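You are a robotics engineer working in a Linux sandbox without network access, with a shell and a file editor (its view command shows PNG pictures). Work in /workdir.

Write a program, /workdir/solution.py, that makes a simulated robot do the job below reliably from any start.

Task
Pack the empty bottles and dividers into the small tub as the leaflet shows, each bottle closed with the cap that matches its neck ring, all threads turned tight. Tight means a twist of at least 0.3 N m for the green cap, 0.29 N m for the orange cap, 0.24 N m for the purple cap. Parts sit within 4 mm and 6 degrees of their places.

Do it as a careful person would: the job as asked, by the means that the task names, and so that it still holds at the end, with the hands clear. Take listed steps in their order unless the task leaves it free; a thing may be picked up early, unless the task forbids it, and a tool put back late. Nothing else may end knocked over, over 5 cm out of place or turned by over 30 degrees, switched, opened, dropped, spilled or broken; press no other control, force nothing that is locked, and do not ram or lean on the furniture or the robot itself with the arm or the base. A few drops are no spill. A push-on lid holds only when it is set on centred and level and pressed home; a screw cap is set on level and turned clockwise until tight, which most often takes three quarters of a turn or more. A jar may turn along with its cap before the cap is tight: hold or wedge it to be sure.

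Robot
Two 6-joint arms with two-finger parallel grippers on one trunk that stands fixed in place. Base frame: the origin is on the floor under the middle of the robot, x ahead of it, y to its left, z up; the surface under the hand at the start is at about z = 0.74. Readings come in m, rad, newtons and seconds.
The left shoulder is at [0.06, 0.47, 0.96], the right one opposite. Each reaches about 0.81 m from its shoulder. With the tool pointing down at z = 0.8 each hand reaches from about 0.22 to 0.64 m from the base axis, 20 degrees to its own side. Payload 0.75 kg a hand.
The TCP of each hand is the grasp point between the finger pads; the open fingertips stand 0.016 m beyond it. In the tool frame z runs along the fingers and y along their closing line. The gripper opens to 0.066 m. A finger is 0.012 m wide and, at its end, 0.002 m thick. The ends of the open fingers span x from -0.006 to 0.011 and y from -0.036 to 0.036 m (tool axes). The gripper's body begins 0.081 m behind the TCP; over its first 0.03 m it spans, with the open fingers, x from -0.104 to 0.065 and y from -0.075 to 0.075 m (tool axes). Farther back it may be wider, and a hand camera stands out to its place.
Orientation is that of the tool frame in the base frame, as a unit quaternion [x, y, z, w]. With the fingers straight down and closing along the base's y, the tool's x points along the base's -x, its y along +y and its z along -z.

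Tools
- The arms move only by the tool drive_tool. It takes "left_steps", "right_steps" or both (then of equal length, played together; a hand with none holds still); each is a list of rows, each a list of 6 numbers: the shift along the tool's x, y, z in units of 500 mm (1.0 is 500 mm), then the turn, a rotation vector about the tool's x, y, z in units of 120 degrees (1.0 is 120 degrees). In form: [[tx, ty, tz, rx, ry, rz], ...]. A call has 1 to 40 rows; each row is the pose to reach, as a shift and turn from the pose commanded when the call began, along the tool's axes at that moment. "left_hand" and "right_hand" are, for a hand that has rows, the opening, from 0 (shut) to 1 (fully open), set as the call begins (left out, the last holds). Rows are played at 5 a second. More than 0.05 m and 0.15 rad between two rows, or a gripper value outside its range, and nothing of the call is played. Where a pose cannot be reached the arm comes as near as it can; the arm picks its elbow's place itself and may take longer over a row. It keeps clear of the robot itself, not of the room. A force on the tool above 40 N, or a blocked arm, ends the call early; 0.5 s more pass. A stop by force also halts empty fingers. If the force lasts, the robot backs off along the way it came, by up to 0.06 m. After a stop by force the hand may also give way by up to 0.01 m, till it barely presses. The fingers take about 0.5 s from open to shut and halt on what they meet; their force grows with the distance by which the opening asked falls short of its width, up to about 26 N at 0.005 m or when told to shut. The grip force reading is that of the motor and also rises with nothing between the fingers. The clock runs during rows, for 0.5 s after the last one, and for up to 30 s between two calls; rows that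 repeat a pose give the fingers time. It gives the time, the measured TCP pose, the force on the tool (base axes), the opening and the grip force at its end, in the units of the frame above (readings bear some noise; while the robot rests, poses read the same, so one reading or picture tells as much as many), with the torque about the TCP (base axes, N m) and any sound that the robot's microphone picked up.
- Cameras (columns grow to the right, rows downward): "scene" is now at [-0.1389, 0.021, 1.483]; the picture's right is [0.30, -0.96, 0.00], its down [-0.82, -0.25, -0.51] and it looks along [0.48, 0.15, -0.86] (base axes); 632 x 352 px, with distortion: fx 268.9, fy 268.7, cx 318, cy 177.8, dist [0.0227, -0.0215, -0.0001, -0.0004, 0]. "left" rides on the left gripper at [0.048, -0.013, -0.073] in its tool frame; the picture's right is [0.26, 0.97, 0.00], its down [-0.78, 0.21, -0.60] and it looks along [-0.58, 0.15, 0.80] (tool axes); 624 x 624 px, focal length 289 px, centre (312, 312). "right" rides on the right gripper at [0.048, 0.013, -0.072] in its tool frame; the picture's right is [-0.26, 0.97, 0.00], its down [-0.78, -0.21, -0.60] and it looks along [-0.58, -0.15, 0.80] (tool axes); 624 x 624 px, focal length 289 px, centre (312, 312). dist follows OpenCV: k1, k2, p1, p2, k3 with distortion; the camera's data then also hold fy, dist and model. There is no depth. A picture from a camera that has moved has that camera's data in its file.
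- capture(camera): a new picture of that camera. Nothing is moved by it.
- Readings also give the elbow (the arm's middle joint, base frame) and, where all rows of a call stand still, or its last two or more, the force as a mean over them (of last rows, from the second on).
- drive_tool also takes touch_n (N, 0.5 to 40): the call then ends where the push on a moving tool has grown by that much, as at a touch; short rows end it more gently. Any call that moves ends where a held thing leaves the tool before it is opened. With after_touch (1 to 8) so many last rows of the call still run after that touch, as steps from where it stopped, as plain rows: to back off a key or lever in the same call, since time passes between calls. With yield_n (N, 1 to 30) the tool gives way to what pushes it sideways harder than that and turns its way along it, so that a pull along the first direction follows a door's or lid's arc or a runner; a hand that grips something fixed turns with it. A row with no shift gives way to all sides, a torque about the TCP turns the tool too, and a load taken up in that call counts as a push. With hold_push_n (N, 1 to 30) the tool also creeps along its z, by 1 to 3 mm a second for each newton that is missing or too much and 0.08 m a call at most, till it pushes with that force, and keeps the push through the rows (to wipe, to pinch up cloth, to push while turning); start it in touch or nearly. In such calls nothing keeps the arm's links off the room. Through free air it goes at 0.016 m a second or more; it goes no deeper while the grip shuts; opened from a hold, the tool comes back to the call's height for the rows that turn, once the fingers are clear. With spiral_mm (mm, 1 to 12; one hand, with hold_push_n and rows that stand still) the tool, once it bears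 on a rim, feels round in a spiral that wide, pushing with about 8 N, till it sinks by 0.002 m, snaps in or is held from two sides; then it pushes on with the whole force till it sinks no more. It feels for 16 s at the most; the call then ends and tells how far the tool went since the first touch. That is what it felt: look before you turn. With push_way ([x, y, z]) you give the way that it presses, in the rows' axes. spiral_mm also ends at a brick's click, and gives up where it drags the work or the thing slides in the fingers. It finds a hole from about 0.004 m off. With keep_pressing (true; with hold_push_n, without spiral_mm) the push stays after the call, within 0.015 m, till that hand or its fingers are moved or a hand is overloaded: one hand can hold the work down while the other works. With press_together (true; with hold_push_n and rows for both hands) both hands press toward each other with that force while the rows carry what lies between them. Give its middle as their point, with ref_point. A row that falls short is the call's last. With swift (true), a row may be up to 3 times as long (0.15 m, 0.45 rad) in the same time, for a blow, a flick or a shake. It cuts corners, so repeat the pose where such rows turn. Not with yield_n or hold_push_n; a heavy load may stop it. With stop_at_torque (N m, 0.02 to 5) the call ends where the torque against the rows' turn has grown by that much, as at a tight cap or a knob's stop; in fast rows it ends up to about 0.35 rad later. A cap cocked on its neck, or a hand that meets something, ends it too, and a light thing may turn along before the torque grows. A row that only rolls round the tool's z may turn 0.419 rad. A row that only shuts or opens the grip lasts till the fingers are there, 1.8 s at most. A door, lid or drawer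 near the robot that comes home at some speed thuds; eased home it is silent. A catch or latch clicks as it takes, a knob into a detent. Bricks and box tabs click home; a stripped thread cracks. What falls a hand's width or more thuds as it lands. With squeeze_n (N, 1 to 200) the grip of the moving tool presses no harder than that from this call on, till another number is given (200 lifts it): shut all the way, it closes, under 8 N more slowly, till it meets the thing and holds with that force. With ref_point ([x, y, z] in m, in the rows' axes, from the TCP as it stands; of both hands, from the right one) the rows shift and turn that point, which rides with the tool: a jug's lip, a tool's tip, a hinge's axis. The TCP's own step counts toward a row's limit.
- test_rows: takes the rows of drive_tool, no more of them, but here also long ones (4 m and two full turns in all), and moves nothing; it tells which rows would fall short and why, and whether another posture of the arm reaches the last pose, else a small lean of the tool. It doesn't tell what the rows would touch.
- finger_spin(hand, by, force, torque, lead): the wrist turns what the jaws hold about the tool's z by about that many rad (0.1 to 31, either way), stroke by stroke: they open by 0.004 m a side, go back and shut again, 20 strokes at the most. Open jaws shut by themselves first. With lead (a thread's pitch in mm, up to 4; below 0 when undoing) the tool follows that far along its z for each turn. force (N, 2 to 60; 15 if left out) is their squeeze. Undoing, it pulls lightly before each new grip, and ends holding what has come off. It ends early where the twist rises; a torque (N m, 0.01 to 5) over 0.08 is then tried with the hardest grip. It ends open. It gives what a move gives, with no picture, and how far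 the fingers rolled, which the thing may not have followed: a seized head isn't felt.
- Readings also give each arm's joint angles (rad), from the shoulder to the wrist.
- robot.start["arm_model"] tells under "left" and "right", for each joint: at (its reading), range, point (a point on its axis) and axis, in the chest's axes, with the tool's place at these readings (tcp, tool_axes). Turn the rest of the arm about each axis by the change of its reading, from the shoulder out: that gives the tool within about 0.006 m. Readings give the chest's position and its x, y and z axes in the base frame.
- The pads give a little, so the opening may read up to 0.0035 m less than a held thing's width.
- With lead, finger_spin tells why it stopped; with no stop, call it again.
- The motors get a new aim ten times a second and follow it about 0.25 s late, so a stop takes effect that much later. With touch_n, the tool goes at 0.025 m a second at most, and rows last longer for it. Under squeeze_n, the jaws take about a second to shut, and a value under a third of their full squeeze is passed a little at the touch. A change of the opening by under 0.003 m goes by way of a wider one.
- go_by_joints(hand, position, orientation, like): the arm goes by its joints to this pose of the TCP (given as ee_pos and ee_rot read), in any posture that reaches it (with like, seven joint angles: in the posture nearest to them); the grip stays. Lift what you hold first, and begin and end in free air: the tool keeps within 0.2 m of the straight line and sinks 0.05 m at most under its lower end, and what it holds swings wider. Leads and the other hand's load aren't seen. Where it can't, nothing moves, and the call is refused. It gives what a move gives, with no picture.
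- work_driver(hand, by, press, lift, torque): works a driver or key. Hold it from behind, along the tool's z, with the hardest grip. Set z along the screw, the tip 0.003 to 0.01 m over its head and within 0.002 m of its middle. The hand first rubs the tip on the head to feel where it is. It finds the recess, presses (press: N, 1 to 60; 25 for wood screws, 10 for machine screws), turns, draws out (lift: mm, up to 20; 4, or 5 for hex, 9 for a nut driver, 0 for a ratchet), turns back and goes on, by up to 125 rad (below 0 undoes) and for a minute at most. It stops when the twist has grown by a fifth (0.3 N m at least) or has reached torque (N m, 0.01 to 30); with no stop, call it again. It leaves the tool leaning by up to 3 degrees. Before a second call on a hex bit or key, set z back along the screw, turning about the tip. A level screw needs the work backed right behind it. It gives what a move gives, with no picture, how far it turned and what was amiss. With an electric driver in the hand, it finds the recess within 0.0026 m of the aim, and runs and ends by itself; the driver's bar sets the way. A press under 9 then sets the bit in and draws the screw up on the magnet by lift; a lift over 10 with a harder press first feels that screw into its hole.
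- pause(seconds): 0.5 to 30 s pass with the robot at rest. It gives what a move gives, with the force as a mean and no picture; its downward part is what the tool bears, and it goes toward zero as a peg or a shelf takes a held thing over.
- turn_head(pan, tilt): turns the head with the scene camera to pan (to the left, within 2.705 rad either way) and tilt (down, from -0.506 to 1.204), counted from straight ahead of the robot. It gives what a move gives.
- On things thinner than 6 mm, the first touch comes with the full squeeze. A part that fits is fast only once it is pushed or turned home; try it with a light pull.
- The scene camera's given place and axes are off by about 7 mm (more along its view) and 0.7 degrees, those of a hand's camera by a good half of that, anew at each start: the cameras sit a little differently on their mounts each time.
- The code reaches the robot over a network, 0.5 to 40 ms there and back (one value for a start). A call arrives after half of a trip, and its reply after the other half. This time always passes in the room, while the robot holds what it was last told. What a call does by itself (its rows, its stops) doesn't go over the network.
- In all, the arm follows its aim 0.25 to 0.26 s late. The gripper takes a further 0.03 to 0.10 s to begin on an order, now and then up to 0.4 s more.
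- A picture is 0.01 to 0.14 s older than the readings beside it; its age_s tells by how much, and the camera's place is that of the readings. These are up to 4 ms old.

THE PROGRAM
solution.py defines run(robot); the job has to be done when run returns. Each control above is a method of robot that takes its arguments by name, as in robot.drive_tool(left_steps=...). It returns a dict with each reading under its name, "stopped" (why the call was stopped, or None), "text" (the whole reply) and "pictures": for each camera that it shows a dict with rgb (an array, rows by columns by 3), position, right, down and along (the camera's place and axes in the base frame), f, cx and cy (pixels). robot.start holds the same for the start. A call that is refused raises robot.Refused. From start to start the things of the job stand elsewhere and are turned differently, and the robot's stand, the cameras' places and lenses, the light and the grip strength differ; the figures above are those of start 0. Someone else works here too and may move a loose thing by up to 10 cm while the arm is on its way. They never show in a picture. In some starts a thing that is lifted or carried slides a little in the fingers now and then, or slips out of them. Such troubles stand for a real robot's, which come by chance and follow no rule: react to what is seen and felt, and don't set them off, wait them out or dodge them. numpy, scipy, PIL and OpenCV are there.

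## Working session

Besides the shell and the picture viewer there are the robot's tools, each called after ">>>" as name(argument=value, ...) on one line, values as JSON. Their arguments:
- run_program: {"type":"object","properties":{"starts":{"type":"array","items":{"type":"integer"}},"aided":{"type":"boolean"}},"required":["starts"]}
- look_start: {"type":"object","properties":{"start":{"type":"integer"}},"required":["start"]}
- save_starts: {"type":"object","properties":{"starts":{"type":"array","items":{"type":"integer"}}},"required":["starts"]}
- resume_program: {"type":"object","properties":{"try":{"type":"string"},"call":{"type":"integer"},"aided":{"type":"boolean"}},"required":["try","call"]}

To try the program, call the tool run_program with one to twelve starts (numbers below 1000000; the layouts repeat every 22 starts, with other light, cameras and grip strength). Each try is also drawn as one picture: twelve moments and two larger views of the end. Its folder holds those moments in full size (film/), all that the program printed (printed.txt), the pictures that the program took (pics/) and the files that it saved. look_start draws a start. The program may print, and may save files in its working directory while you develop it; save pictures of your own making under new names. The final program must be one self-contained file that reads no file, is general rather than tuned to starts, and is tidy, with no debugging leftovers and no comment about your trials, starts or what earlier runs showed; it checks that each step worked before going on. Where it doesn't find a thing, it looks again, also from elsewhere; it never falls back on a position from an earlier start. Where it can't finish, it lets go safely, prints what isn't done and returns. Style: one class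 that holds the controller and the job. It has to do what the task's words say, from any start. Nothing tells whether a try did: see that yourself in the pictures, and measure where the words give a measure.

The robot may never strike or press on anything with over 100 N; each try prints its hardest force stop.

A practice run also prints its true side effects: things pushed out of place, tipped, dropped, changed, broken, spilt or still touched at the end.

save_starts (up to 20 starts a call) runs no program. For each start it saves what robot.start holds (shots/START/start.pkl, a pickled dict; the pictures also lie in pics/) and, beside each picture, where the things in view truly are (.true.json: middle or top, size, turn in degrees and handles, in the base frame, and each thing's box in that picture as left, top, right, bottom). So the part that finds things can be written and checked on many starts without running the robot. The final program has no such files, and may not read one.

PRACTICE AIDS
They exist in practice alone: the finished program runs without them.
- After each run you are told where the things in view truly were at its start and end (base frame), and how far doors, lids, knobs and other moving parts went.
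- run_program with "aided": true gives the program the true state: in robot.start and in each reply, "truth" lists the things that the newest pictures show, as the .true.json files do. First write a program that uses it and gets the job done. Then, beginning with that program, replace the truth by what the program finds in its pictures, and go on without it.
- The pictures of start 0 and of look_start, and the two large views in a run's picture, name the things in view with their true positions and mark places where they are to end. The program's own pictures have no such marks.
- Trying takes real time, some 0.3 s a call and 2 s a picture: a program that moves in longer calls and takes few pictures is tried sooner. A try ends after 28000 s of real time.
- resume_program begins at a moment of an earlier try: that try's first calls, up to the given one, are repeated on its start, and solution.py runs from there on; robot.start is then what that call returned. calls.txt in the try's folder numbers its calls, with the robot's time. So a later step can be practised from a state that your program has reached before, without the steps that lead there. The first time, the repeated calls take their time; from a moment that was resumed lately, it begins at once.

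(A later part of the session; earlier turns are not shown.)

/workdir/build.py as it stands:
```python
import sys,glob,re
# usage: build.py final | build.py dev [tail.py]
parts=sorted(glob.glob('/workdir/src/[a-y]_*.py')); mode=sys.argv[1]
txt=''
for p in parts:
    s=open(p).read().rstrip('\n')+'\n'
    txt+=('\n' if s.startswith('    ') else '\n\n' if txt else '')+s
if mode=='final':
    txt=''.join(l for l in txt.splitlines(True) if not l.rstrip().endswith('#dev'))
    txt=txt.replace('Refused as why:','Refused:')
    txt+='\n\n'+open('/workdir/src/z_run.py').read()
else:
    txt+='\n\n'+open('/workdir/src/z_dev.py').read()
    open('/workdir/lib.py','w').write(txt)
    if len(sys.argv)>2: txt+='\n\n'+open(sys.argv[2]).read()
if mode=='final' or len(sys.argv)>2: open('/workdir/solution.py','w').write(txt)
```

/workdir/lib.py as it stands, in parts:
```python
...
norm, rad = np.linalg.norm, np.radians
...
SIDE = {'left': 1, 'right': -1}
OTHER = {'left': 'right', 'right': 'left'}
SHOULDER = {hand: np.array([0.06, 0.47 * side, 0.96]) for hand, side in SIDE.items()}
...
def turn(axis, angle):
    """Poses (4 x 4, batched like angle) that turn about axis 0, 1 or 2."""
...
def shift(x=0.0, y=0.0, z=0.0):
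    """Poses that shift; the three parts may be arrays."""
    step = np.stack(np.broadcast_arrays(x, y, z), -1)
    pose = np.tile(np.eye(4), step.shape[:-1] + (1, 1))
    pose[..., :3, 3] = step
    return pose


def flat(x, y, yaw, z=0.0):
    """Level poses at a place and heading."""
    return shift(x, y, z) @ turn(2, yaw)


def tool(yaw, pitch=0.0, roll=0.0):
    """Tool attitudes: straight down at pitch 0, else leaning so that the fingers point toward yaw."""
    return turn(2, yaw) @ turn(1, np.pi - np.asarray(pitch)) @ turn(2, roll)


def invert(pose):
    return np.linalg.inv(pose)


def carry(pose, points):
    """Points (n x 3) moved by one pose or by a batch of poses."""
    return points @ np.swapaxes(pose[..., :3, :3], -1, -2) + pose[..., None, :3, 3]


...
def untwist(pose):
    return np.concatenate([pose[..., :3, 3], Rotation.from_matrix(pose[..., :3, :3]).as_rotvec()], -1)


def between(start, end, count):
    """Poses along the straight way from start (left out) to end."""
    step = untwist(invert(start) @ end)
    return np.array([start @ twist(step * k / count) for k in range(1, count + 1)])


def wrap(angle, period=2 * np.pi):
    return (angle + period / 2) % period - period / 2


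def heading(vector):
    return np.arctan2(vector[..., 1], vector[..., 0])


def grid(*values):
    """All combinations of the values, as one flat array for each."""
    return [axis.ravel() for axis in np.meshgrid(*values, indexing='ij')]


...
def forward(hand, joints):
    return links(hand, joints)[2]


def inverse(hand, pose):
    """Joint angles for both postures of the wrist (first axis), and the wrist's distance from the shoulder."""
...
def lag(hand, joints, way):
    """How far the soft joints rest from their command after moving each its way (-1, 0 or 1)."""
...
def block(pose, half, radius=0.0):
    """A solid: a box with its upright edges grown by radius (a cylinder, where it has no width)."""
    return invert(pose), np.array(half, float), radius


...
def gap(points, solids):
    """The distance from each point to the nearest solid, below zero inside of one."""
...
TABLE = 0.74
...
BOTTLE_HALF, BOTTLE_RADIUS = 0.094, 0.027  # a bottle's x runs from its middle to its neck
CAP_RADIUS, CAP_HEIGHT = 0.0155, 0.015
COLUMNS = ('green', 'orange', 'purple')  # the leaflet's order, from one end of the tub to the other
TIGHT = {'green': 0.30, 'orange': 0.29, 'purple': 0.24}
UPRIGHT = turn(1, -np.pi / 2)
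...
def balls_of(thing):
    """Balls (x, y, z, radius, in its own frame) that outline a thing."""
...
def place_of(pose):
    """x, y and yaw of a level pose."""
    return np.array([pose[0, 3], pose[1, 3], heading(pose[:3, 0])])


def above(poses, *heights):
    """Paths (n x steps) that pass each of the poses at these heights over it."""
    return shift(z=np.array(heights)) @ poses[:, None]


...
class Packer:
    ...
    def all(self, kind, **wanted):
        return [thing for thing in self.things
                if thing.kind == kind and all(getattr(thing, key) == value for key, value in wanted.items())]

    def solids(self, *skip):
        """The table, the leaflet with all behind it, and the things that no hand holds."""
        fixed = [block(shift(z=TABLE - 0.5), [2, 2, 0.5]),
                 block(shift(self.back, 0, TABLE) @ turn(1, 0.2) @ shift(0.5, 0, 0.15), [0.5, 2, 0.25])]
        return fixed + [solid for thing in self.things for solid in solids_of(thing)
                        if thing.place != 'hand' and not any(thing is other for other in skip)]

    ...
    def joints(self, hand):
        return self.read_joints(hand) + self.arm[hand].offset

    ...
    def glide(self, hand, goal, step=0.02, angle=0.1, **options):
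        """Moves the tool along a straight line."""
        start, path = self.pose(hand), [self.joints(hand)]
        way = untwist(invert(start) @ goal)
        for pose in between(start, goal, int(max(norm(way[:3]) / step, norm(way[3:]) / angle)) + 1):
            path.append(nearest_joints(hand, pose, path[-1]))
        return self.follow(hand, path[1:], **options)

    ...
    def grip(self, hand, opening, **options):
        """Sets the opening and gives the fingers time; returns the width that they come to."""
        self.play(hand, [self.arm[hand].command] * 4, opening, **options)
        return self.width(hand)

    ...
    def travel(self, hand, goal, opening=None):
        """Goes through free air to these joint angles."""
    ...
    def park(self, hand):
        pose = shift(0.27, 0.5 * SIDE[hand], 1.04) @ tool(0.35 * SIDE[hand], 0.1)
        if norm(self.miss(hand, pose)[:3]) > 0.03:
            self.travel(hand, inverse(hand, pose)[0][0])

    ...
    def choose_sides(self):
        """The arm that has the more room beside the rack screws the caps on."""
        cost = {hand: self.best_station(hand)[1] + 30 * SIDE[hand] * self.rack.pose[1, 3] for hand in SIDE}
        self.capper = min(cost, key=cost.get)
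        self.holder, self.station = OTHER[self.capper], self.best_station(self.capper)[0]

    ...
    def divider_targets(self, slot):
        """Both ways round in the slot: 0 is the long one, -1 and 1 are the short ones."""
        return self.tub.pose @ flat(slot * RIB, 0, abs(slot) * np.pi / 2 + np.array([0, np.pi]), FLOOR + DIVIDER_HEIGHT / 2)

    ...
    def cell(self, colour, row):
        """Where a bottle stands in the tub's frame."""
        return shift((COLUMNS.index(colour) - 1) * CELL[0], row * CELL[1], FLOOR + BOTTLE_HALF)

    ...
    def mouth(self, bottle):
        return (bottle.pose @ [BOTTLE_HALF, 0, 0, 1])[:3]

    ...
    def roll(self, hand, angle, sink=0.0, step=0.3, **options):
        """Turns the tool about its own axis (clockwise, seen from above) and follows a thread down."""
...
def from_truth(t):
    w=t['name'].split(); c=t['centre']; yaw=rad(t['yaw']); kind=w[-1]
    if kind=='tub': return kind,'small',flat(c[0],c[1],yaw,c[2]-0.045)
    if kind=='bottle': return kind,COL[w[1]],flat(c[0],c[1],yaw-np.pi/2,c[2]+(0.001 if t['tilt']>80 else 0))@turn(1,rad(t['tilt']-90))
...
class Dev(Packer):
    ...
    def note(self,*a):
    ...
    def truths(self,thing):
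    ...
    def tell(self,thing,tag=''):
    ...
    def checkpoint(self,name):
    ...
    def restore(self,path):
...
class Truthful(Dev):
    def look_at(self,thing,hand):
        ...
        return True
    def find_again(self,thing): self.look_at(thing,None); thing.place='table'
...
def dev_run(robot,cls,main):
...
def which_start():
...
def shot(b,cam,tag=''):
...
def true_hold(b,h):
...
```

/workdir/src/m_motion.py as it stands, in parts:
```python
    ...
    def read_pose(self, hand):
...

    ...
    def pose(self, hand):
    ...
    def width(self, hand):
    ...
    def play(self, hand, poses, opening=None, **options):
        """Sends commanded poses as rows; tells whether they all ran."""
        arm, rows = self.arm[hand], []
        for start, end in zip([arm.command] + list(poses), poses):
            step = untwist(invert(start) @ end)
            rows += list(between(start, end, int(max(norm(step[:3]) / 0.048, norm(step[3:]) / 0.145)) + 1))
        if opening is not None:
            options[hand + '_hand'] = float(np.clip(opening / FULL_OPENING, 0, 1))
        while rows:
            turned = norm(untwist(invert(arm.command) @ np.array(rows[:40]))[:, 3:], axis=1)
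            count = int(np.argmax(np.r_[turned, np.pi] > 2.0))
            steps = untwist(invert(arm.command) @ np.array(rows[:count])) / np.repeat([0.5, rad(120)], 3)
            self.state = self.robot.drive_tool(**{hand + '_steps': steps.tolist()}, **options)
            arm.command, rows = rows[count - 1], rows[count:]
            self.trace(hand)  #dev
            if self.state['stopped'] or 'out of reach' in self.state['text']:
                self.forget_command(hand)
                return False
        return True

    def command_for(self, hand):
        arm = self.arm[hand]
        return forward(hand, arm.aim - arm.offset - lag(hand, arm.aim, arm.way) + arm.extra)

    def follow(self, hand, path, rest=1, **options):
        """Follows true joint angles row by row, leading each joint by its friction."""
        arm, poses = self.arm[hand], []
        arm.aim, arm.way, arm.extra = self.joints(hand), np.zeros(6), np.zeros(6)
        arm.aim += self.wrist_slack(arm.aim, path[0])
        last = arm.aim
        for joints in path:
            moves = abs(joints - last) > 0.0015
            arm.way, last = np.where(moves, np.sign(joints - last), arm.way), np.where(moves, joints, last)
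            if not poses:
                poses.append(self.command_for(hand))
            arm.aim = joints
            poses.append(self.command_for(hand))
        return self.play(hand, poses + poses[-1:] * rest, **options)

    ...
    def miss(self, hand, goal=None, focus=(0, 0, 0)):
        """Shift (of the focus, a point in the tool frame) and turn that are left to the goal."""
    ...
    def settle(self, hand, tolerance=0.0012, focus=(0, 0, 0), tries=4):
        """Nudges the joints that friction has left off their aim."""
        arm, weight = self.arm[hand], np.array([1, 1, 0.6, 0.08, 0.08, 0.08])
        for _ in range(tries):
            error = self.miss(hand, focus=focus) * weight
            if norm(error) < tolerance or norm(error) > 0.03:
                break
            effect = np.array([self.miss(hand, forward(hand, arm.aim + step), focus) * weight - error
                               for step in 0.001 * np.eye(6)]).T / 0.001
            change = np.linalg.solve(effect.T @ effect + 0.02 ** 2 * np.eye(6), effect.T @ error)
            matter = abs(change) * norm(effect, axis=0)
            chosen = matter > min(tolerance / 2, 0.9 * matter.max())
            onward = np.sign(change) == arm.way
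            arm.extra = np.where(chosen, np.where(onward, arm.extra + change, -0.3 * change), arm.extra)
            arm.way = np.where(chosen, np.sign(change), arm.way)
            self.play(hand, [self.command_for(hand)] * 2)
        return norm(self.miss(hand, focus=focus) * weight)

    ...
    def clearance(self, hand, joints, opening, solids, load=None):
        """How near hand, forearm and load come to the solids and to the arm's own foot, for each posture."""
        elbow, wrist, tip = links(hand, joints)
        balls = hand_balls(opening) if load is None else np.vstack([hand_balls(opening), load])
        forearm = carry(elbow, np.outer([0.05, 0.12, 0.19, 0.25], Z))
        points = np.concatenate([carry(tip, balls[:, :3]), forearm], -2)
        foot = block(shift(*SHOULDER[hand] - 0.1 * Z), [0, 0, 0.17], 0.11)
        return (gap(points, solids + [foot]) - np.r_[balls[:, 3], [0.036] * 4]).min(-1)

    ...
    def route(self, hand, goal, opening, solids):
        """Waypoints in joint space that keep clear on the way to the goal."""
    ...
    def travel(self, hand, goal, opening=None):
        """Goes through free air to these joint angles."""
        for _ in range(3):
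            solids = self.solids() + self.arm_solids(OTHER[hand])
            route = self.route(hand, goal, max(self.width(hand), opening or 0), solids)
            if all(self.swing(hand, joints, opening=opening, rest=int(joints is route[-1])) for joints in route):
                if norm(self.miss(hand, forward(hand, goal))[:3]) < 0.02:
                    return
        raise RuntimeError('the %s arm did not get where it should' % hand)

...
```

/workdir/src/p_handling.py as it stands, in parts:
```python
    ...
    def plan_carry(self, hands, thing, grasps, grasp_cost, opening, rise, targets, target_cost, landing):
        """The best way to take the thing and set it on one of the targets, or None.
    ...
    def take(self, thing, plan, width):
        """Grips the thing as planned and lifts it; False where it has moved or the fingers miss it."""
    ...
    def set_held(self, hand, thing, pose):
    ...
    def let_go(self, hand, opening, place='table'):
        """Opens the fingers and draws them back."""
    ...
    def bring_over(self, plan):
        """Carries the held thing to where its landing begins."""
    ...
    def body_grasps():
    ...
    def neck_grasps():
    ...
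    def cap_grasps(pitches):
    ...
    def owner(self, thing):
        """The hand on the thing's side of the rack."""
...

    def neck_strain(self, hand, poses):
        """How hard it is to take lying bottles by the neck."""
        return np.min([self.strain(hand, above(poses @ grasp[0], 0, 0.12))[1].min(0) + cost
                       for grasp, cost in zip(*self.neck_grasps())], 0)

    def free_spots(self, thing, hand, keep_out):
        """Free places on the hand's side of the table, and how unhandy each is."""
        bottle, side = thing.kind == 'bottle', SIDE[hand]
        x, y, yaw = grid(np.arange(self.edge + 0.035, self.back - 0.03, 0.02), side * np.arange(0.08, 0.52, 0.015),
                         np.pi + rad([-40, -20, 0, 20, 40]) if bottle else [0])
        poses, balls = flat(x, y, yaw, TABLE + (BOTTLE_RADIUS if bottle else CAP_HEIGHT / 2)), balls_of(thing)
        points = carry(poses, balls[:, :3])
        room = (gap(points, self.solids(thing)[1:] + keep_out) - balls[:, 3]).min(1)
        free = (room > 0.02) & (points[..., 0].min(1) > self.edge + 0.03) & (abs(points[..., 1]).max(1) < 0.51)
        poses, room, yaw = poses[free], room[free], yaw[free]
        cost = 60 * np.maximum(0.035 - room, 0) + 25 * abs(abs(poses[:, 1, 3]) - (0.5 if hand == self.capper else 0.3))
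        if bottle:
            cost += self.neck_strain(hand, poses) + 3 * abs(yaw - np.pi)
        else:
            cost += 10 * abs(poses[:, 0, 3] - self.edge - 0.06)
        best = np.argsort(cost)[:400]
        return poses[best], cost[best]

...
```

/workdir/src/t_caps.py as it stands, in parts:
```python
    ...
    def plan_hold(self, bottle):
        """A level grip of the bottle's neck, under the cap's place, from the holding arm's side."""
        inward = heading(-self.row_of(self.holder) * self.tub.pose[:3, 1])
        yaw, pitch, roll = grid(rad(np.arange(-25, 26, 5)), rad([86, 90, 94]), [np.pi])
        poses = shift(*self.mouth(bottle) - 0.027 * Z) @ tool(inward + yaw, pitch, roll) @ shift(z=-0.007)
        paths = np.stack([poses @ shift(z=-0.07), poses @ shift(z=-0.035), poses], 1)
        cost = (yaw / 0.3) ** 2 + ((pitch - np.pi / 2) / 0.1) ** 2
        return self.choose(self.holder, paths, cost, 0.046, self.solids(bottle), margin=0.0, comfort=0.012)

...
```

```bash
cd /workdir && python3 - <<'EOF'
p='src/m_motion.py'; s=open(p).read()
s=s.replace("""        foot = block(shift(*SHOULDER[hand] - 0.1 * Z), [0, 0, 0.17], 0.11)
        return (gap(points, solids + [foot])""","""        stand = [block(shift(*SHOULDER[hand] - 0.1 * Z), [0, 0, 0.17], 0.11), block(shift(z=0.4), [0.186, 1, 0.44])]
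        return (gap(points, solids + stand)""").replace("and to the arm's own foot","and to the robot's stand")
open(p,'w').write(s)
p='src/t_caps.py'; s=open(p).read()
s=s.replace("poses @ shift(z=-0.07), poses @ shift(z=-0.035)","poses @ shift(z=-0.055), poses @ shift(z=-0.03)")
open(p,'w').write(s)
EOF
cat > t/p4.py <<'EOF'
b.choose_sides(); b.tub.pose=flat(*b.station,TABLE)
b.things=[t for t in b.things if t.kind not in('cap',)]
out=''
for d,slot in zip(sorted(b.all('divider'),key=lambda d:-d.pose[0,3]),(0,1,-1)):
    d.pose=b.divider_targets(slot)[0]; d.place='tub'
for c in COLUMNS:
    for t,r in zip(b.all('bottle',sort=c),(1,-1)): t.pose=b.tub.pose@b.cell(c,r)@UPRIGHT; t.place='tub'
for c in COLUMNS:
    t=b.all('bottle',sort=c)[0]; p=b.plan_hold(t)
    out+=' NONE' if p is None else f' | {np.degrees(wrap(heading(p.path[0][:3,2])-heading(-b.tub.pose[:3,1]))):.0f} c {p.cost:.1f} room {p.room*1000:.0f}'
print(out)
EOF
python3 build.py dev t/x4.py && OMP_NUM_THREADS=1 python3 plan_test.py '[0,1,3,9,13,14,15,19]' "$(cat t/p4.py)" | paste - - | cut -c1-130
```

```text
 | 0 c 3.5 room 7 | -5 c 4.0 room 7 | -5 c 0.9 room 12	0 right [ 0.375  -0.175   0.4538] calls 0 t 0 cpu 0 
 | 5 c 1.0 room 12 | 5 c 3.4 room 7 | -5 c 0.9 room 12	1 right [ 0.415  -0.185   0.5061] calls 0 t 0 cpu 0 
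 | 5 c 0.9 room 12 | 5 c 3.2 room 7 | -5 c 1.5 room 9	3 left [0.39   0.175  2.6878] calls 0 t 0 cpu 0 
 | 0 c 6.2 room 3 | -10 c 4.1 room 4 | -5 c 0.9 room 12	9 right [ 0.37   -0.165   0.4538] calls 0 t 0 cpu 0 
 | 5 c 0.9 room 12 | 5 c 4.1 room 7 | 15 c 7.2 room 1	13 left [0.34   0.19   2.7402] calls 0 t 0 cpu 0 
 | 5 c 0.9 room 12 | -5 c 3.4 room 7 | -5 c 0.9 room 12	14 left [0.41   0.18   2.6354] calls 0 t 0 cpu 0 
 | 5 c 0.8 room 12 | 5 c 4.0 room 7 | 15 c 7.2 room 1	15 left [0.34   0.19   2.7402] calls 0 t 0 cpu 0 
 | 5 c 0.8 room 12 | 10 c 4.0 room 4 | 0 c 6.1 room 3	19 left [0.37   0.165  2.6878] calls 0 t 0 cpu 0 
```

>>> resume_program(try="runs/017_start9", call=318, aided=true)

```text
start 9: the program ran to its end; ended at 632 s after 66 calls; force stops 0; side effects: empty lime1 is still touched; empty lime1/cap is still touched; picture: runs/021_start9/film.png
truly, at the start (base frame, m): small tub middle [0.574, 0.025, 0.785], turned 9.0 degrees; long divider middle [0.373, 0.09, 0.796], turned -88.0 degrees; short divider middle [0.301, 0.087, 0.796], turned -88.0 degrees; short divider middle [0.337, 0.088, 0.796], turned -88.0 degrees; small lime bottle middle [0.507, 0.222, 0.767], turned 91.0 degrees; small lime bottle middle [0.521, -0.353, 0.767], turned 90.0 degrees; small peach bottle middle [0.592, -0.265, 0.767], turned -88.0 degrees; small peach bottle middle [0.541, 0.432, 0.767], turned -92.0 degrees; small cherry bottle middle [0.534, 0.326, 0.767], turned 91.0 degrees; small cherry bottle middle [0.557, -0.119, 0.767], turned 97.0 degrees; green cap middle [0.304, -0.26, 0.747], turned -92.0 degrees; green cap middle [0.311, 0.206, 0.747], turned -86.0 degrees; orange cap middle [0.368, 0.363, 0.747], turned -86.0 degrees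; orange cap middle [0.295, -0.118, 0.747], turned -95.0 degrees; purple cap middle [0.366, -0.343, 0.747], turned -90.0 degrees; purple cap middle [0.314, 0.316, 0.747], turned -84.0 degrees
truly, at the end (base frame, m): small tub middle [0.362, -0.169, 0.785], turned 25.0 degrees; long divider middle [0.362, -0.169, 0.792], turned -155.0 degrees; short divider middle [0.332, -0.183, 0.792], turned -65.0 degrees; short divider middle [0.391, -0.155, 0.792], turned -65.0 degrees; small lime bottle middle [0.287, -0.167, 0.838], turned -41.0 degrees; small lime bottle middle [0.316, -0.229, 0.838], turned 78.0 degrees; small peach bottle middle [0.371, -0.198, 0.838], turned 130.0 degrees; small peach bottle middle [0.351, -0.14, 0.838], turned -80.0 degrees; small cherry bottle middle [0.405, -0.113, 0.838], turned -68.0 degrees; small cherry bottle middle [0.432, -0.173, 0.838], turned 121.0 degrees; green cap middle [0.288, -0.169, 0.928], turned -126.0 degrees; green cap middle [0.311, 0.206, 0.747], turned -86.0 degrees; orange cap middle [0.376, -0.496, 0.747], turned -91.0 degrees; purple cap middle [0.366, -0.343, 0.747], turned -90.0 degrees; purple cap middle [0.314, 0.316, 0.747], turned -84.0 degrees; slotted block middle [0.337, 0.088, 0.752], turned -88.0 degrees
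```

```bash
cd /workdir && cat runs/021*/out.txt | sed 's/truth  //; s/ tub \[ 0.*//' | grep -v shot | cut -c1-190
```

```text
[318 t=541.8] [[ 0.9315  0.0739  1.6306  0.      1.4371 -2.4719]
 [ 0.9315  0.1296  1.7987  0.      1.2132 -2.4719]]
[326 t=553.3] take cap green width 0.0301 miss [-1.196   0.2662  0.634  -0.3805  3.175   0.2931]
[328 t=555.4] [[1.1258 0.6704 1.7996 2.7821 0.8596 0.2212]
 [1.1408 0.7255 1.6855 2.7829 0.801  0.237 ]
 [1.1568 0.7973 1.5378 2.7772 0.726  0.2608]] 2.8657 0.0068
[334 t=563.9] hold width 0.0242 [-1.0069  1.7942 -4.725   9.4252 -0.4435 -2.2344]
[334 t=563.9] small lime bottle [0.287, -0.167, 0.838] yaw -28.0 tilt 1 in tub [-67.6  32.6  98. ]
[345 t=573.6] above q6 -142.1 lag 0.18 Tz -0.01 Fz -2.2 z 0.9609 w 0.0301 cap [0.289, -0.17, 0.947] 0.0 0 bot [0.287, -0.167, 0.838] -28.0 0 holder Tz -0.04
[345 t=573.6] checkpoint above call 345
[346 t=575.3] 2 q6 -142.1 lag 0.42 Tz 0.04 Fz 20.0 z 0.953 w 0.0301 cap [0.29, -0.169, 0.939] 0.0 0 bot [0.288, -0.167, 0.838] -28.0 0 holder Tz -0.06
[347 t=576.8] -4 q6 -142.0 lag 0.14 Tz 0.14 Fz 26.4 z 0.9521 w 0.0301 cap [0.291, -0.168, 0.939] 0.0 2 bot [0.288, -0.167, 0.838] -28.0 0 holder Tz -0.1
[349 t=579.8] turn q6 -84.2 lag 0.77 Tz 0.07 Fz 11.6 z 0.9448 w 0.0301 cap [0.287, -0.168, 0.931] -57.0 1 bot [0.288, -0.167, 0.838] -28.0 0 holder Tz -0.01
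[350 t=582.0] turn q6 -26.2 lag 0.73 Tz 0.05 Fz 10.5 z 0.9444 w 0.0301 cap [0.286, -0.168, 0.931] -115.0 1 bot [0.287, -0.168, 0.838] -28.0 1 holder Tz -0.04
[351 t=584.1] turn q6 32.0 lag 0.3 Tz 0.03 Fz 9.7 z 0.9438 w 0.0301 cap [0.286, -0.168, 0.93] -174.0 1 bot [0.287, -0.168, 0.838] -28.0 1 holder Tz -0.03
[352 t=586.2] turn q6 89.6 lag 0.68 Tz 0.07 Fz 19.1 z 0.9432 w 0.0301 cap [0.287, -0.168, 0.93] 129.0 1 bot [0.287, -0.167, 0.838] -28.0 0 holder Tz -0.06
[353 t=588.4] turn q6 147.5 lag 0.82 Tz 0.12 Fz 17.6 z 0.9427 w 0.0301 cap [0.287, -0.168, 0.929] 71.0 1 bot [0.288, -0.167, 0.838] -28.0 0 holder Tz -0.05
[355 t=591.9] open q6 147.5 lag 0.17 Tz 0.03 Fz -8.3 z 0.9454 w 0.04 cap [0.288, -0.168, 0.93] 71.0 0 bot [0.288, -0.168, 0.838] -28.0 0 holder Tz -0.01
[358 t=603.1] back q6 -122.2 lag -0.2 Tz 0.01 Fz -1.3 z 0.9499 w 0.04 cap [0.287, -0.168, 0.93] 71.0 0 bot [0.287, -0.168, 0.838] -28.0 0 holder Tz -0.03
[359 t=604.6] shut q6 -122.1 lag -0.08 Tz 0.0 Fz 0.4 z 0.9502 w 0.0299 cap [0.287, -0.168, 0.93] 71.0 0 bot [0.287, -0.168, 0.838] -28.0 0 holder Tz 0.0
[359 t=604.6] checkpoint second call 359
[360 t=606.4] turn q6 -92.7 lag 0.51 Tz 0.03 Fz 0.8 z 0.95 w 0.0299 cap [0.288, -0.168, 0.929] 41.0 1 bot [0.288, -0.168, 0.838] -28.0 0 holder Tz -0.01
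[361 t=608.1] turn q6 -62.9 lag 0.59 Tz 0.03 Fz -0.1 z 0.9498 w 0.0297 cap [0.288, -0.168, 0.929] 11.0 1 bot [0.288, -0.167, 0.838] -28.0 0 holder Tz -0.03
[362 t=609.9] turn q6 -32.7 lag 0.5 Tz 0.07 Fz 0.4 z 0.9497 w 0.0297 cap [0.288, -0.168, 0.929] -19.0 1 bot [0.289, -0.167, 0.838] -28.0 0 holder Tz -0.03
[363 t=611.6] turn q6 -2.7 lag 0.6 Tz 0.07 Fz 0.2 z 0.9496 w 0.0297 cap [0.288, -0.168, 0.929] -49.0 0 bot [0.289, -0.167, 0.838] -28.0 0 holder Tz -0.05
[364 t=613.8] turn q6 27.3 lag 0.46 Tz 0.08 Fz 0.3 z 0.9496 w 0.0297 cap [0.288, -0.168, 0.929] -79.0 1 bot [0.288, -0.167, 0.838] -28.0 0 holder Tz -0.01
[365 t=615.3] !! right stopped in row 4 (right hand): the torque grew by the amount asked; the commanded pose is now the measured one
[365 t=615.3] turn q6 42.0 lag 0.0 Tz -0.27 Fz -0.5 z 0.9495 w 0.0297 cap [0.288, -0.168, 0.929] -94.0 1 bot [0.288, -0.167, 0.838] -30.0 1 holder Tz 0.13
[366 t=615.3] checkpoint snug call 366
[367 t=616.3] tighten q6 43.5 lag 2.38 Tz 0.32 Fz -0.6 z 0.9495 w 0.0297 cap [0.288, -0.168, 0.929] -95.0 1 bot [0.288, -0.167, 0.838] -30.0 1 holder Tz -0.3
[368 t=617.2] tighten q6 47.6 lag 2.24 Tz 0.26 Fz 0.0 z 0.9494 w 0.0297 cap [0.288, -0.169, 0.929] -99.0 1 bot [0.288, -0.167, 0.838] -30.0 1 holder Tz -0.28
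[369 t=618.1] tighten q6 51.7 lag 2.34 Tz 0.29 Fz 0.0 z 0.9494 w 0.0297 cap [0.289, -0.169, 0.929] -103.0 1 bot [0.288, -0.168, 0.838] -31.0 1 holder Tz -0.27
[370 t=619.1] tighten q6 55.2 lag 2.79 Tz 0.35 Fz 0.1 z 0.9494 w 0.0297 cap [0.288, -0.169, 0.929] -107.0 1 bot [0.288, -0.168, 0.838] -31.0 1 holder Tz -0.35
[371 t=620.0] tighten q6 59.4 lag 2.66 Tz 0.45 Fz -0.7 z 0.9494 w 0.0297 cap [0.289, -0.169, 0.929] -111.0 1 bot [0.288, -0.168, 0.839] -32.0 1 holder Tz -0.4
[372 t=621.0] tighten q6 63.3 lag 2.87 Tz 0.43 Fz 0.7 z 0.9494 w 0.0297 cap [0.288, -0.169, 0.928] -113.0 1 bot [0.288, -0.168, 0.838] -33.0 1 holder Tz -0.45
[373 t=621.9] tighten q6 67.2 lag 2.98 Tz 0.5 Fz 0.4 z 0.9494 w 0.0297 cap [0.288, -0.169, 0.928] -115.0 1 bot [0.288, -0.168, 0.838] -35.0 1 holder Tz -0.41
[374 t=622.9] tighten q6 71.0 lag 3.28 Tz 0.6 Fz 2.3 z 0.9494 w 0.0297 cap [0.288, -0.169, 0.928] -116.0 1 bot [0.288, -0.168, 0.838] -35.0 1 holder Tz -0.51
[375 t=623.8] tighten q6 74.8 lag 3.46 Tz 0.62 Fz -0.6 z 0.9494 w 0.0297 cap [0.288, -0.169, 0.928] -118.0 1 bot [0.288, -0.168, 0.838] -35.0 1 holder Tz -0.53
[376 t=624.7] tighten q6 78.6 lag 3.73 Tz 0.55 Fz 0.7 z 0.9494 w 0.0297 cap [0.288, -0.169, 0.928] -119.0 1 bot [0.287, -0.168, 0.838] -35.0 1 holder Tz -0.48
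[377 t=625.9] tighten q6 82.9 lag 3.14 Tz 0.48 Fz -0.8 z 0.9496 w 0.0297 cap [0.288, -0.17, 0.928] -119.0 1 bot [0.287, -0.168, 0.838] -35.0 1 holder Tz -0.42
[378 t=626.8] tighten q6 87.1 lag 2.88 Tz 0.48 Fz 0.2 z 0.9495 w 0.0297 cap [0.288, -0.17, 0.928] -119.0 1 bot [0.287, -0.168, 0.838] -35.0 1 holder Tz -0.45
[379 t=627.7] tighten q6 90.9 lag 3.05 Tz 0.5 Fz 5.2 z 0.9494 w 0.0297 cap [0.288, -0.17, 0.928] -119.0 1 bot [0.287, -0.168, 0.838] -35.0 1 holder Tz -0.5
[380 t=628.7] tighten q6 94.5 lag 3.53 Tz 0.64 Fz 5.4 z 0.9494 w 0.0297 cap [0.288, -0.169, 0.928] -120.0 1 bot [0.287, -0.168, 0.838] -35.0 1 holder Tz -0.52
[381 t=629.6] tighten q6 98.6 lag 3.36 Tz 0.65 Fz 0.2 z 0.9494 w 0.0297 cap [0.288, -0.169, 0.928] -123.0 1 bot [0.287, -0.168, 0.838] -37.0 1 holder Tz -0.51
[382 t=630.7] tighten q6 102.8 lag 3.24 Tz 0.52 Fz 0.1 z 0.9492 w 0.0297 cap [0.287, -0.169, 0.928] -127.0 1 bot [0.287, -0.167, 0.838] -41.0 1 holder Tz -0.48
[383 t=632.2] open q6 105.1 lag 1.14 Tz 0.04 Fz -1.1 z 0.9493 w 0.0416 cap [0.288, -0.169, 0.928] -126.0 1 bot [0.287, -0.167, 0.838] -41.0 1 holder Tz -0.09
[384 t=632.2] cpu 1.2333
```

```bash
cd /workdir
cat > t/x6.py <<'EOF'
def rep(b,tag):
    h=b.capper; t=b.truths(b.tub); T=from_truth(t)[2]; B=[x for x in b.state['truth'] if 'bottle' in x['name']]
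    b.note(tag,'q6',round(np.degrees(b.joints(h)[5])),'tcp',b.pose(h)[:3,3],'Tz',b.state[h+'_ft_torque'][2],'tub',t['centre'],t['yaw'],t['tilt'],[((invert(T)@np.r_[x['centre'],1])[:2]*1000).round().tolist()+[x['tilt']] for x in B])
def main(b):
    s=which_start(); b.restore(f'/workdir/runs/017_start{s}/cp_bottles.pkl'); h,o=b.capper,b.holder
    b.look_at(b.tub,h); b.park(o)
    for t in b.all('bottle'): b.look_at(t,h)
    for sign in (1,-1):
        b.look_at(b.tub,h)
        P=b.tub.pose@shift(z=0.176)@tool(np.array([1,-1])*np.pi/2-sign*0.0)
        Q=inverse(h,P)[0][0]; k=np.argmin(Q[:,5]*sign*-SIDE[h]); b.note(np.degrees(Q[:,5]))
        b.travel(h,inverse(h,shift(z=0.06)@P[k])[0][0],0.05); b.glide(h,P[k]); rep(b,'down')
        for i in range(5):
            ok=b.roll(h,sign*rad(45),step=0.1); rep(b,'turn')
            if not ok: break
        shot(b,'scene'); b.roll(h,-sign*rad(20)); b.glide(h,shift(z=0.07)@b.pose(h)); rep(b,'up')
    for d in ([0.05,0.0,0],[0,-0.05,0]):
        b.look_at(b.tub,h)
        for t in b.all('bottle'): b.look_at(t,h)
        bot=min(b.all('bottle',sort='orange'),key=lambda t:-t.pose[:3,3]@d)
        P=shift(*b.mouth(bot)+0.002*Z)@tool(heading(np.array(d))+np.array([1,-1])*np.pi/2); Q=inverse(h,P)[0][0]; k=np.argmin(abs(Q[:,5]))
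        b.travel(h,inverse(h,shift(z=0.05)@P[k])[0][0],0.044); b.glide(h,P[k]); b.note(b.grip(h,0)); rep(b,'pin')
        for i in (0.5,1): b.glide(h,shift(*np.array(d)*i)@P[k],step=0.008); rep(b,'drag')
        b.grip(h,0.044); b.glide(h,shift(z=0.06)@b.pose(h)); rep(b,'up')
def run(robot): dev_run(robot,Truthful,main)
EOF
python3 build.py dev t/x6.py
```

```text
(no output)
```

>>> resume_program(try="runs/017_start9", call=318, aided=true)

```text
start 9: the program ran to its end; ended at 613 s after 39 calls; force stops 0; side effects: none; picture: runs/022_start9/film.png
truly, at the start (base frame, m): small tub middle [0.574, 0.025, 0.785], turned 9.0 degrees; long divider middle [0.373, 0.09, 0.796], turned -88.0 degrees; short divider middle [0.301, 0.087, 0.796], turned -88.0 degrees; short divider middle [0.337, 0.088, 0.796], turned -88.0 degrees; small lime bottle middle [0.507, 0.222, 0.767], turned 91.0 degrees; small lime bottle middle [0.521, -0.353, 0.767], turned 90.0 degrees; small peach bottle middle [0.592, -0.265, 0.767], turned -88.0 degrees; small peach bottle middle [0.541, 0.432, 0.767], turned -92.0 degrees; small cherry bottle middle [0.534, 0.326, 0.767], turned 91.0 degrees; small cherry bottle middle [0.557, -0.119, 0.767], turned 97.0 degrees; green cap middle [0.304, -0.26, 0.747], turned -92.0 degrees; green cap middle [0.311, 0.206, 0.747], turned -86.0 degrees; orange cap middle [0.368, 0.363, 0.747], turned -86.0 degrees; orange cap middle [0.295, -0.118, 0.747], turned -95.0 degrees; purple cap middle [0.366, -0.343, 0.747], turned -90.0 degrees; purple cap middle [0.314, 0.316, 0.747], turned -84.0 degrees
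truly, at the end (base frame, m): small tub middle [0.363, -0.188, 0.785], turned -107.0 degrees; long divider middle [0.363, -0.188, 0.792], turned 73.0 degrees; short divider middle [0.372, -0.156, 0.792], turned 163.0 degrees; short divider middle [0.354, -0.219, 0.792], turned 163.0 degrees; small lime bottle middle [0.416, -0.133, 0.838], turned -158.0 degrees; small lime bottle middle [0.349, -0.112, 0.838], turned -55.0 degrees; small peach bottle middle [0.333, -0.176, 0.838], turned -4.0 degrees; small peach bottle middle [0.395, -0.201, 0.838], turned 153.0 degrees; small cherry bottle middle [0.375, -0.258, 0.838], turned 159.0 degrees; small cherry bottle middle [0.311, -0.239, 0.838], turned -10.0 degrees; green cap middle [0.319, -0.495, 0.747], turned -89.0 degrees; green cap middle [0.311, 0.206, 0.747], turned -86.0 degrees; orange cap middle [0.368, 0.363, 0.747], turned -86.0 degrees; orange cap middle [0.376, -0.496, 0.747], turned -91.0 degrees; purple cap middle [0.366, -0.343, 0.747], turned -90.0 degrees; purple cap middle [0.314, 0.316, 0.747], turned -84.0 degrees
```

```bash
cd /workdir && cat runs/022*/out.txt | grep -v shot | sed 's/\.0,/,/g; s/, /,/g' | cut -c1-230
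```

```text
[319 t=546.0] [-70. 110.]
[325 t=555.5] down q6 -70 tcp [ 0.3622 -0.1672  0.9154] Tz -0.03 tub [0.362,-0.168,0.785] 25.0 0 [[-68,34,0],[-67,-36,0],[-4,-30,0],[2,30,0],[62,32,0],[61,-34,0]]
[326 t=557.6] turn q6 -26 tcp [ 0.363  -0.1688  0.9136] Tz 0.08 tub [0.362,-0.168,0.785] 25.0 0 [[-68,34,0],[-67,-36,0],[-4,-31,0],[2,30,0],[62,32,0],[61,-34,0]]
[327 t=560.0] turn q6 18 tcp [ 0.3627 -0.1693  0.9137] Tz 0.37 tub [0.36,-0.172,0.785] 2.0 0 [[-68,34,0],[-68,-35,0],[-4,-34,5],[5,33,7],[64,33,0],[64,-33,1]]
[328 t=562.1] turn q6 64 tcp [ 0.3625 -0.1695  0.9141] Tz 0.31 tub [0.36,-0.171,0.785] -41.0 0 [[-68,34,0],[-68,-36,0],[-5,-35,6],[4,33,7],[64,32,0],[64,-34,0]]
[329 t=564.3] turn q6 109 tcp [ 0.3633 -0.1685  0.9138] Tz 0.33 tub [0.361,-0.168,0.785] -86.0 0 [[-68,34,0],[-68,-35,0],[-4,-35,6],[5,33,7],[63,32,0],[64,-34,0]]
[330 t=566.5] turn q6 153 tcp [ 0.363  -0.1685  0.9139] Tz 0.42 tub [0.362,-0.167,0.785] -130.0 0 [[-68,34,0],[-68,-35,0],[-5,-34,6],[5,33,7],[64,33,0],[63,-33,0]]
[333 t=569.6] up q6 135 tcp [ 0.3606 -0.1711  0.9838] Tz 0.06 tub [0.362,-0.167,0.785] -130.0 0 [[-68,34,0],[-68,-35,0],[3,-29,0],[-4,30,0],[63,32,0],[63,-33,0]]
[333 t=569.6] [-94.9053  85.0947]
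[335 t=573.6] down q6 85 tcp [ 0.3637 -0.1651  0.9142] Tz 0.04 tub [0.362,-0.167,0.785] -130.0 0 [[-68,34,0],[-68,-35,0],[3,-29,0],[-4,30,0],[63,32,0],[63,-33,0]]
[336 t=575.7] turn q6 40 tcp [ 0.3629 -0.167   0.9129] Tz 0.0 tub [0.362,-0.167,0.785] -130.0 0 [[-68,34,0],[-68,-35,0],[3,-33,2],[-4,30,0],[63,32,0],[63,-33,0]]
[337 t=577.9] turn q6 -5 tcp [ 0.3646 -0.1693  0.9126] Tz -0.07 tub [0.35,-0.163,0.785] -116.0 0 [[-68,35,0],[-69,-35,0],[4,-34,6],[-3,27,4],[63,32,0],[63,-34,0]]
[338 t=580.0] turn q6 -50 tcp [ 0.3647 -0.1698  0.9123] Tz -0.1 tub [0.346,-0.161,0.785] -114.0 0 [[-68,34,0],[-68,-35,0],[-2,-32,0],[-5,28,7],[65,32,0],[64,-34,0]]
[339 t=582.2] turn q6 -95 tcp [ 0.3647 -0.17    0.9122] Tz -0.09 tub [0.335,-0.151,0.785] -109.0 0 [[-67,35,0],[-68,-35,0],[-3,-32,0],[-4,27,8],[66,33,1],[65,-34,0]]
[340 t=584.3] turn q6 -139 tcp [ 0.3644 -0.1698  0.912 ] Tz -0.07 tub [0.317,-0.144,0.785] -104.0 0 [[-68,36,0],[-67,-35,0],[-2,-32,0],[0,28,6],[64,33,0],[65,-33,0]]
[343 t=587.4] up q6 -120 tcp [ 0.362  -0.1689  0.9829] Tz -0.02 tub [0.317,-0.144,0.785] -104.0 0 [[-68,36,0],[-67,-35,0],[-2,-32,0],[3,36,0],[64,33,0],[65,-33,0]]
[346 t=593.5] 0.0232
[346 t=593.5] pin q6 -43 tcp [ 0.3517 -0.1558  0.9331] Tz -0.03 tub [0.317,-0.144,0.785] -104.0 0 [[-68,36,0],[-67,-35,0],[-2,-32,0],[3,36,0],[64,33,0],[65,-33,0]]
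[347 t=595.2] drag q6 -45 tcp [ 0.3741 -0.1551  0.9332] Tz -0.05 tub [0.337,-0.147,0.785] -101.0 0 [[-68,36,0],[-68,-35,0],[-2,-32,0],[1,38,0],[63,34,0],[65,-33,0]]
[348 t=597.0] drag q6 -47 tcp [ 0.3987 -0.1553  0.9329] Tz -0.05 tub [0.361,-0.149,0.785] -100.0 0 [[-68,36,0],[-68,-34,0],[-2,-32,0],[-1,37,1],[63,32,0],[64,-34,0]]
[350 t=600.1] up q6 -47 tcp [ 0.4007 -0.1579  0.9939] Tz -0.01 tub [0.361,-0.149,0.785] -100.0 0 [[-68,36,0],[-68,-34,0],[-2,-32,0],[1,36,0],[63,32,0],[64,-34,0]]
[353 t=606.5] 0.0232
[353 t=606.5] pin q6 43 tcp [ 0.3972 -0.157   0.9326] Tz 0.02 tub [0.361,-0.149,0.785] -100.0 0 [[-68,36,0],[-68,-34,0],[-2,-32,0],[2,36,0],[63,32,0],[64,-34,0]]
[354 t=608.3] drag q6 41 tcp [ 0.3965 -0.1791  0.9358] Tz -0.01 tub [0.362,-0.165,0.785] -103.0 0 [[-68,35,0],[-68,-35,0],[-3,-32,0],[6,35,1],[64,32,0],[64,-34,0]]
[355 t=610.0] drag q6 38 tcp [ 0.3968 -0.2032  0.9358] Tz -0.03 tub [0.363,-0.188,0.785] -107.0 0 [[-68,35,0],[-69,-36,0],[-4,-32,0],[5,35,1],[63,33,0],[64,-35,0]]
[357 t=613.1] up q6 38 tcp [ 0.3972 -0.2048  0.9972] Tz -0.02 tub [0.363,-0.188,0.785] -107.0 0 [[-68,35,0],[-69,-36,0],[-3,-32,0],[3,34,0],[63,32,0],[64,-35,0]]
[357 t=613.1] cpu 1.0855
```

```bash
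cd /workdir
python3 - <<'EOF'
p='src/m_motion.py'; s=open(p).read()
s=s.replace('''    def command_for(self, hand):
        arm = self.arm[hand]
        return forward(hand, arm.aim - arm.offset - lag(hand, arm.aim, arm.way) + arm.extra)

    def follow(self, hand, path, rest=1, **options):
        """Follows true joint angles row by row, leading each joint by its friction."""''','''    def command_for(self, hand, lead=1):
        """The command that brings the arm to its aim; without the lead for friction, the one that keeps it there."""
        arm = self.arm[hand]
        return forward(hand, arm.aim - arm.offset - lag(hand, arm.aim, lead * arm.way) + lead * arm.extra)

    def follow(self, hand, path, rest=(1, 0), **options):
        """Follows true joint angles row by row, leading each joint by its friction; rest lists the leads at the end."""''')
s=s.replace("return self.play(hand, poses + poses[-1:] * rest, **options)","return self.play(hand, poses + [self.command_for(hand, lead) for lead in rest], **options)")
s=s.replace("self.play(hand, [self.command_for(hand)] * 2)","self.play(hand, [self.command_for(hand, lead) for lead in (1, 1, 1, 0)])")
s=s.replace("rest=int(joints is route[-1]))","rest=(1, 0) * (joints is route[-1]))")
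open(p,'w').write(s)
p='src/p_handling.py'; s=open(p).read()
old=s[s.index("    def free_spots"):]
new='''    def free_spots(self, thing, hand, keep_out, taker):
        """Free places within the hand's reach from which the taker can go on with the thing, and their cost."""
        bottle, side = thing.kind == 'bottle', SIDE[hand]
        x, y, yaw = grid(np.arange(self.edge + 0.03, self.back - 0.03, 0.02), side * np.arange(-0.2, 0.54, 0.015),
                         np.pi + rad([-40, -20, 0, 20, 40]) if bottle else rad([0, 90, 180, 270]))
        poses, balls = flat(x, y, yaw, TABLE + (BOTTLE_RADIUS if bottle else CAP_HEIGHT / 2)), balls_of(thing)
        points = carry(poses, balls[:, :3])
        room = (gap(points, self.solids(thing)[1:] + keep_out) - balls[:, 3]).min(1)
        free = (room > 0.018) & (points[..., 0].min(1) > self.edge + 0.022) & (abs(points[..., 1]).max(1) < 0.52)
        poses, room, yaw = poses[free], room[free], yaw[free]
        cost = 60 * np.maximum(0.035 - room, 0) + 3 * abs(yaw - np.pi) * bottle
        if taker == hand:
            cost += 25 * abs(side * poses[:, 1, 3] - (0.5 if hand == self.capper else 0.3))
            cost += 10 * abs(poses[:, 0, 3] - self.edge - 0.06) * (not bottle)
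        grasp = self.neck_grasps()[0][1, 0] if bottle else self.cap_grasps([0])[0][0, 0] @ turn(2, 0.4 * side)
        paths = above(poses @ grasp, 0, 0.1)
        joints, strain = self.strain(taker, paths)
        cost, joints = cost + strain.min(0), joints[strain.argmin(0), np.arange(len(paths))]
        best = np.argsort(cost)[:500]
        if bottle:
            cost[best] += 800 * np.maximum(0.01 - self.clearance(taker, joints[best, 0], 0.046, self.solids(thing)[1:]), 0)
        return poses[best], cost[best]

    def put_aside(self, thing, hand, keep_out=(), taker=None):
        """Lays a bottle or cap on a free spot, a bottle with its neck toward the robot."""
        for _ in range(4):
            if thing.place == 'lost':
                self.find_again(thing)
            bottle, (targets, cost) = thing.kind == 'bottle', self.free_spots(thing, hand, list(keep_out), taker or hand)
            grasps = self.body_grasps() if bottle else self.cap_grasps([0, 20, 35, 50])
            plan = self.plan_carry([hand], thing, *grasps, 0.066 if bottle else 0.05, 0.09, targets, cost, [0.07 * Z])
            if plan is None:
                raise RuntimeError('the %s %s cannot be moved' % (thing.sort, thing.kind))
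            self.note('aside', thing.kind, thing.sort, place_of(thing.pose), place_of(plan.target), plan.cost)  #dev
            self.park(OTHER[hand])
            if self.take(thing, plan, (0.045, 0.06) if bottle else (0.026, 0.034)) and self.bring_over(plan):
                self.glide(hand, shift(z=0.0005) @ plan.target @ invert(self.arm[hand].hold), step=0.012)
                self.let_go(hand, plan.opening)
                thing.pose = plan.target
                if self.look_at(thing, hand):
                    return
        raise RuntimeError('the %s %s could not be moved' % (thing.sort, thing.kind))
'''
s=s.replace(old,new)
s=s.replace(s[s.index("    def neck_strain"):s.index("    def free_spots")],"")
open(p,'w').write(s)
EOF
cat >> src/t_caps.py <<'EOF'

    def plan_cap(self, cap, bottle):
        """The capping hand comes straight down, its wrist wound back for a long clockwise stroke."""
        hand, (grasps, cost) = self.capper, self.cap_grasps([0])
        targets = shift(*self.mouth(bottle)) @ turn(2, rad(np.arange(0, 360, 15)))
        wound = -SIDE[hand] * inverse(hand, targets @ grasps[0, 0])[0][0, :, 5]
        return self.plan_carry([hand], cap, grasps, cost, 0.046, 0.09, targets, 4 * abs(wound + 2.5), [0.06 * Z])

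    def take_cap(self, bottle):
        """Picks up a cap for the bottle; the holding arm passes on one that lies out of reach."""
        cap = min(self.all('cap', sort=bottle.sort, place='table'),
                  key=lambda cap: norm(cap.pose[:3, 3] - SHOULDER[self.capper]))
        plan = self.plan_cap(cap, bottle)
        if plan is None or plan.pick.cost > 9:
            self.put_aside(cap, self.owner(cap), taker=self.capper)
            plan = self.plan_cap(cap, bottle)
            self.park(self.holder)
        return plan if plan and self.take(cap, plan, (0.026, 0.034)) else None

    def hold_neck(self, bottle):
        hand, hold = self.holder, self.plan_hold(bottle)
        self.travel(hand, hold.joints[0], 0.046)
        self.glide(hand, hold.path[1])
        self.settle(hand, 0.0015)
        self.glide(hand, hold.path[2], step=0.012)
        self.note('hold', self.grip(hand, 0), self.miss(hand) * 1000, hold.cost, hold.room)  #dev
        return 0.018 < self.width(hand) < 0.036

    def torque(self):
        """The twist that the capping hand exerts, less its wrist's friction."""
        return self.state[self.capper + '_ft_torque'][2] - 0.05

    def screw(self, bottle, cap):
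        """Turns the cap, which sits on the neck, stroke by stroke until it is snug."""
        hand, turned = self.capper, 0.0
        for stroke in range(4):
            start = -SIDE[hand] * self.joints(hand)[5]
            done = self.roll(hand, 2.7 - start, 0.002, stop_at_torque=0.14)
            turned += -SIDE[hand] * self.joints(hand)[5] - start
            self.note('stroke', np.degrees(turned), done, self.pose(hand)[:3, 3], self.torque())  #dev
            if not done:
                return turned
            self.regrip(bottle)
        return turned

    def regrip(self, bottle):
        hand = self.capper
        self.grip(hand, 0.04)
        pose = self.pose(hand)
        self.glide(hand, flat(*place_of(pose), self.mouth(bottle)[2] + 0.0125) @ turn(1, np.pi) @ turn(2, np.pi))
        self.roll(hand, -2.5 + SIDE[hand] * self.joints(hand)[5], step=0.4)
        self.note('regrip', self.grip(hand, 0), self.pose(hand)[:3, 3])  #dev

    def tighten(self, wanted):
        hand, best = self.capper, 0.0
        for _ in range(20):
            self.roll(hand, rad(3.5), step=0.03)
            first = self.torque()
            self.play(hand, [self.arm[hand].command] * 2)
            best = max(best, (first + self.torque()) / 2)
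            self.note('tighten', first, self.torque(), self.state[self.holder + '_ft_torque'][2], np.degrees(untwist(invert(self.read_pose(hand)) @ self.arm[hand].command)[5]))  #dev
            if best > wanted:
                break
        return best
EOF
sed -i 's/for start, end in zip(\[arm.command\] + list(poses), poses):/for start, end in zip([arm.command] + list(poses), poses):/' src/m_motion.py
python3 - <<'EOF'
p='/workdir/src/m_motion.py'; s=open(p).read()
s=s.replace("""            rows += list(between(start, end, int(max(norm(step[:3]) / 0.048, norm(step[3:]) / 0.145)) + 1))""",
"""            rolls_only = norm(step[3:5]) < 1e-6 and norm(step[:2]) < 1e-6
            rows += list(between(start, end, int(max(norm(step[:3]) / 0.048, norm(step[3:]) / (0.41 if rolls_only else 0.145))) + 1))""")
open(p,'w').write(s)
EOF
cat > t/x7.py <<'EOF'
def main(b):
    s=which_start(); b.restore(f'/workdir/runs/017_start{s}/cp_bottles.pkl'); h,o=b.capper,b.holder
    b.look_at(b.tub,h)
    for t in b.all('bottle'): b.look_at(t,h)
    b.all('cap',sort='purple',place='table').sort(key=lambda t:0)
    for c in COLUMNS:
        bot=min(b.all('bottle',sort=c),key=lambda t:norm(t.pose[:3,3]-SHOULDER[o]))
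        if c=='purple':
            cap=max(b.all('cap',sort=c),key=lambda t:-t.pose[1,3]); cap.place='held back'
        plan=b.take_cap(bot); cap=b.arm[h].held
        b.hold_neck(bot); b.bring_over(plan); b.look_at(bot,h); shot(b,h,'cap high'); shot(b,o,'cap high')
        t,e=true_hold(b,h); b.set_held(h,cap,invert(b.pose(h))@shift(*e/1000)@b.pose(h)@b.arm[h].hold); b.note('hold err',e)
        goal=shift(*b.mouth(bot)-plan.target[:3,3])@plan.target@invert(b.arm[h].hold)
        b.glide(h,shift(z=0.014)@goal); b.note(b.settle(h,0.0008)); b.tell(cap); b.tell(bot)
        b.glide(h,shift(z=-0.003)@goal,step=0.006,rest=(1,)); b.note(b.miss(h,goal)*1000); b.tell(cap)
        b.screw(bot,cap); b.tell(cap); b.tell(bot); b.note(b.tighten(TIGHT[c]*1.25)); b.tell(cap); b.tell(bot)
        b.let_go(h,0.042,'tub'); shot(b,o,'tight'); b.grip(o,0.046); b.glide(o,b.pose(o)@shift(z=-0.055)); b.tell(cap); b.tell(bot)
    b.checkpoint('three')
def run(robot): dev_run(robot,Truthful,main)
EOF
python3 build.py dev t/x7.py
```

```text
(no output)
```

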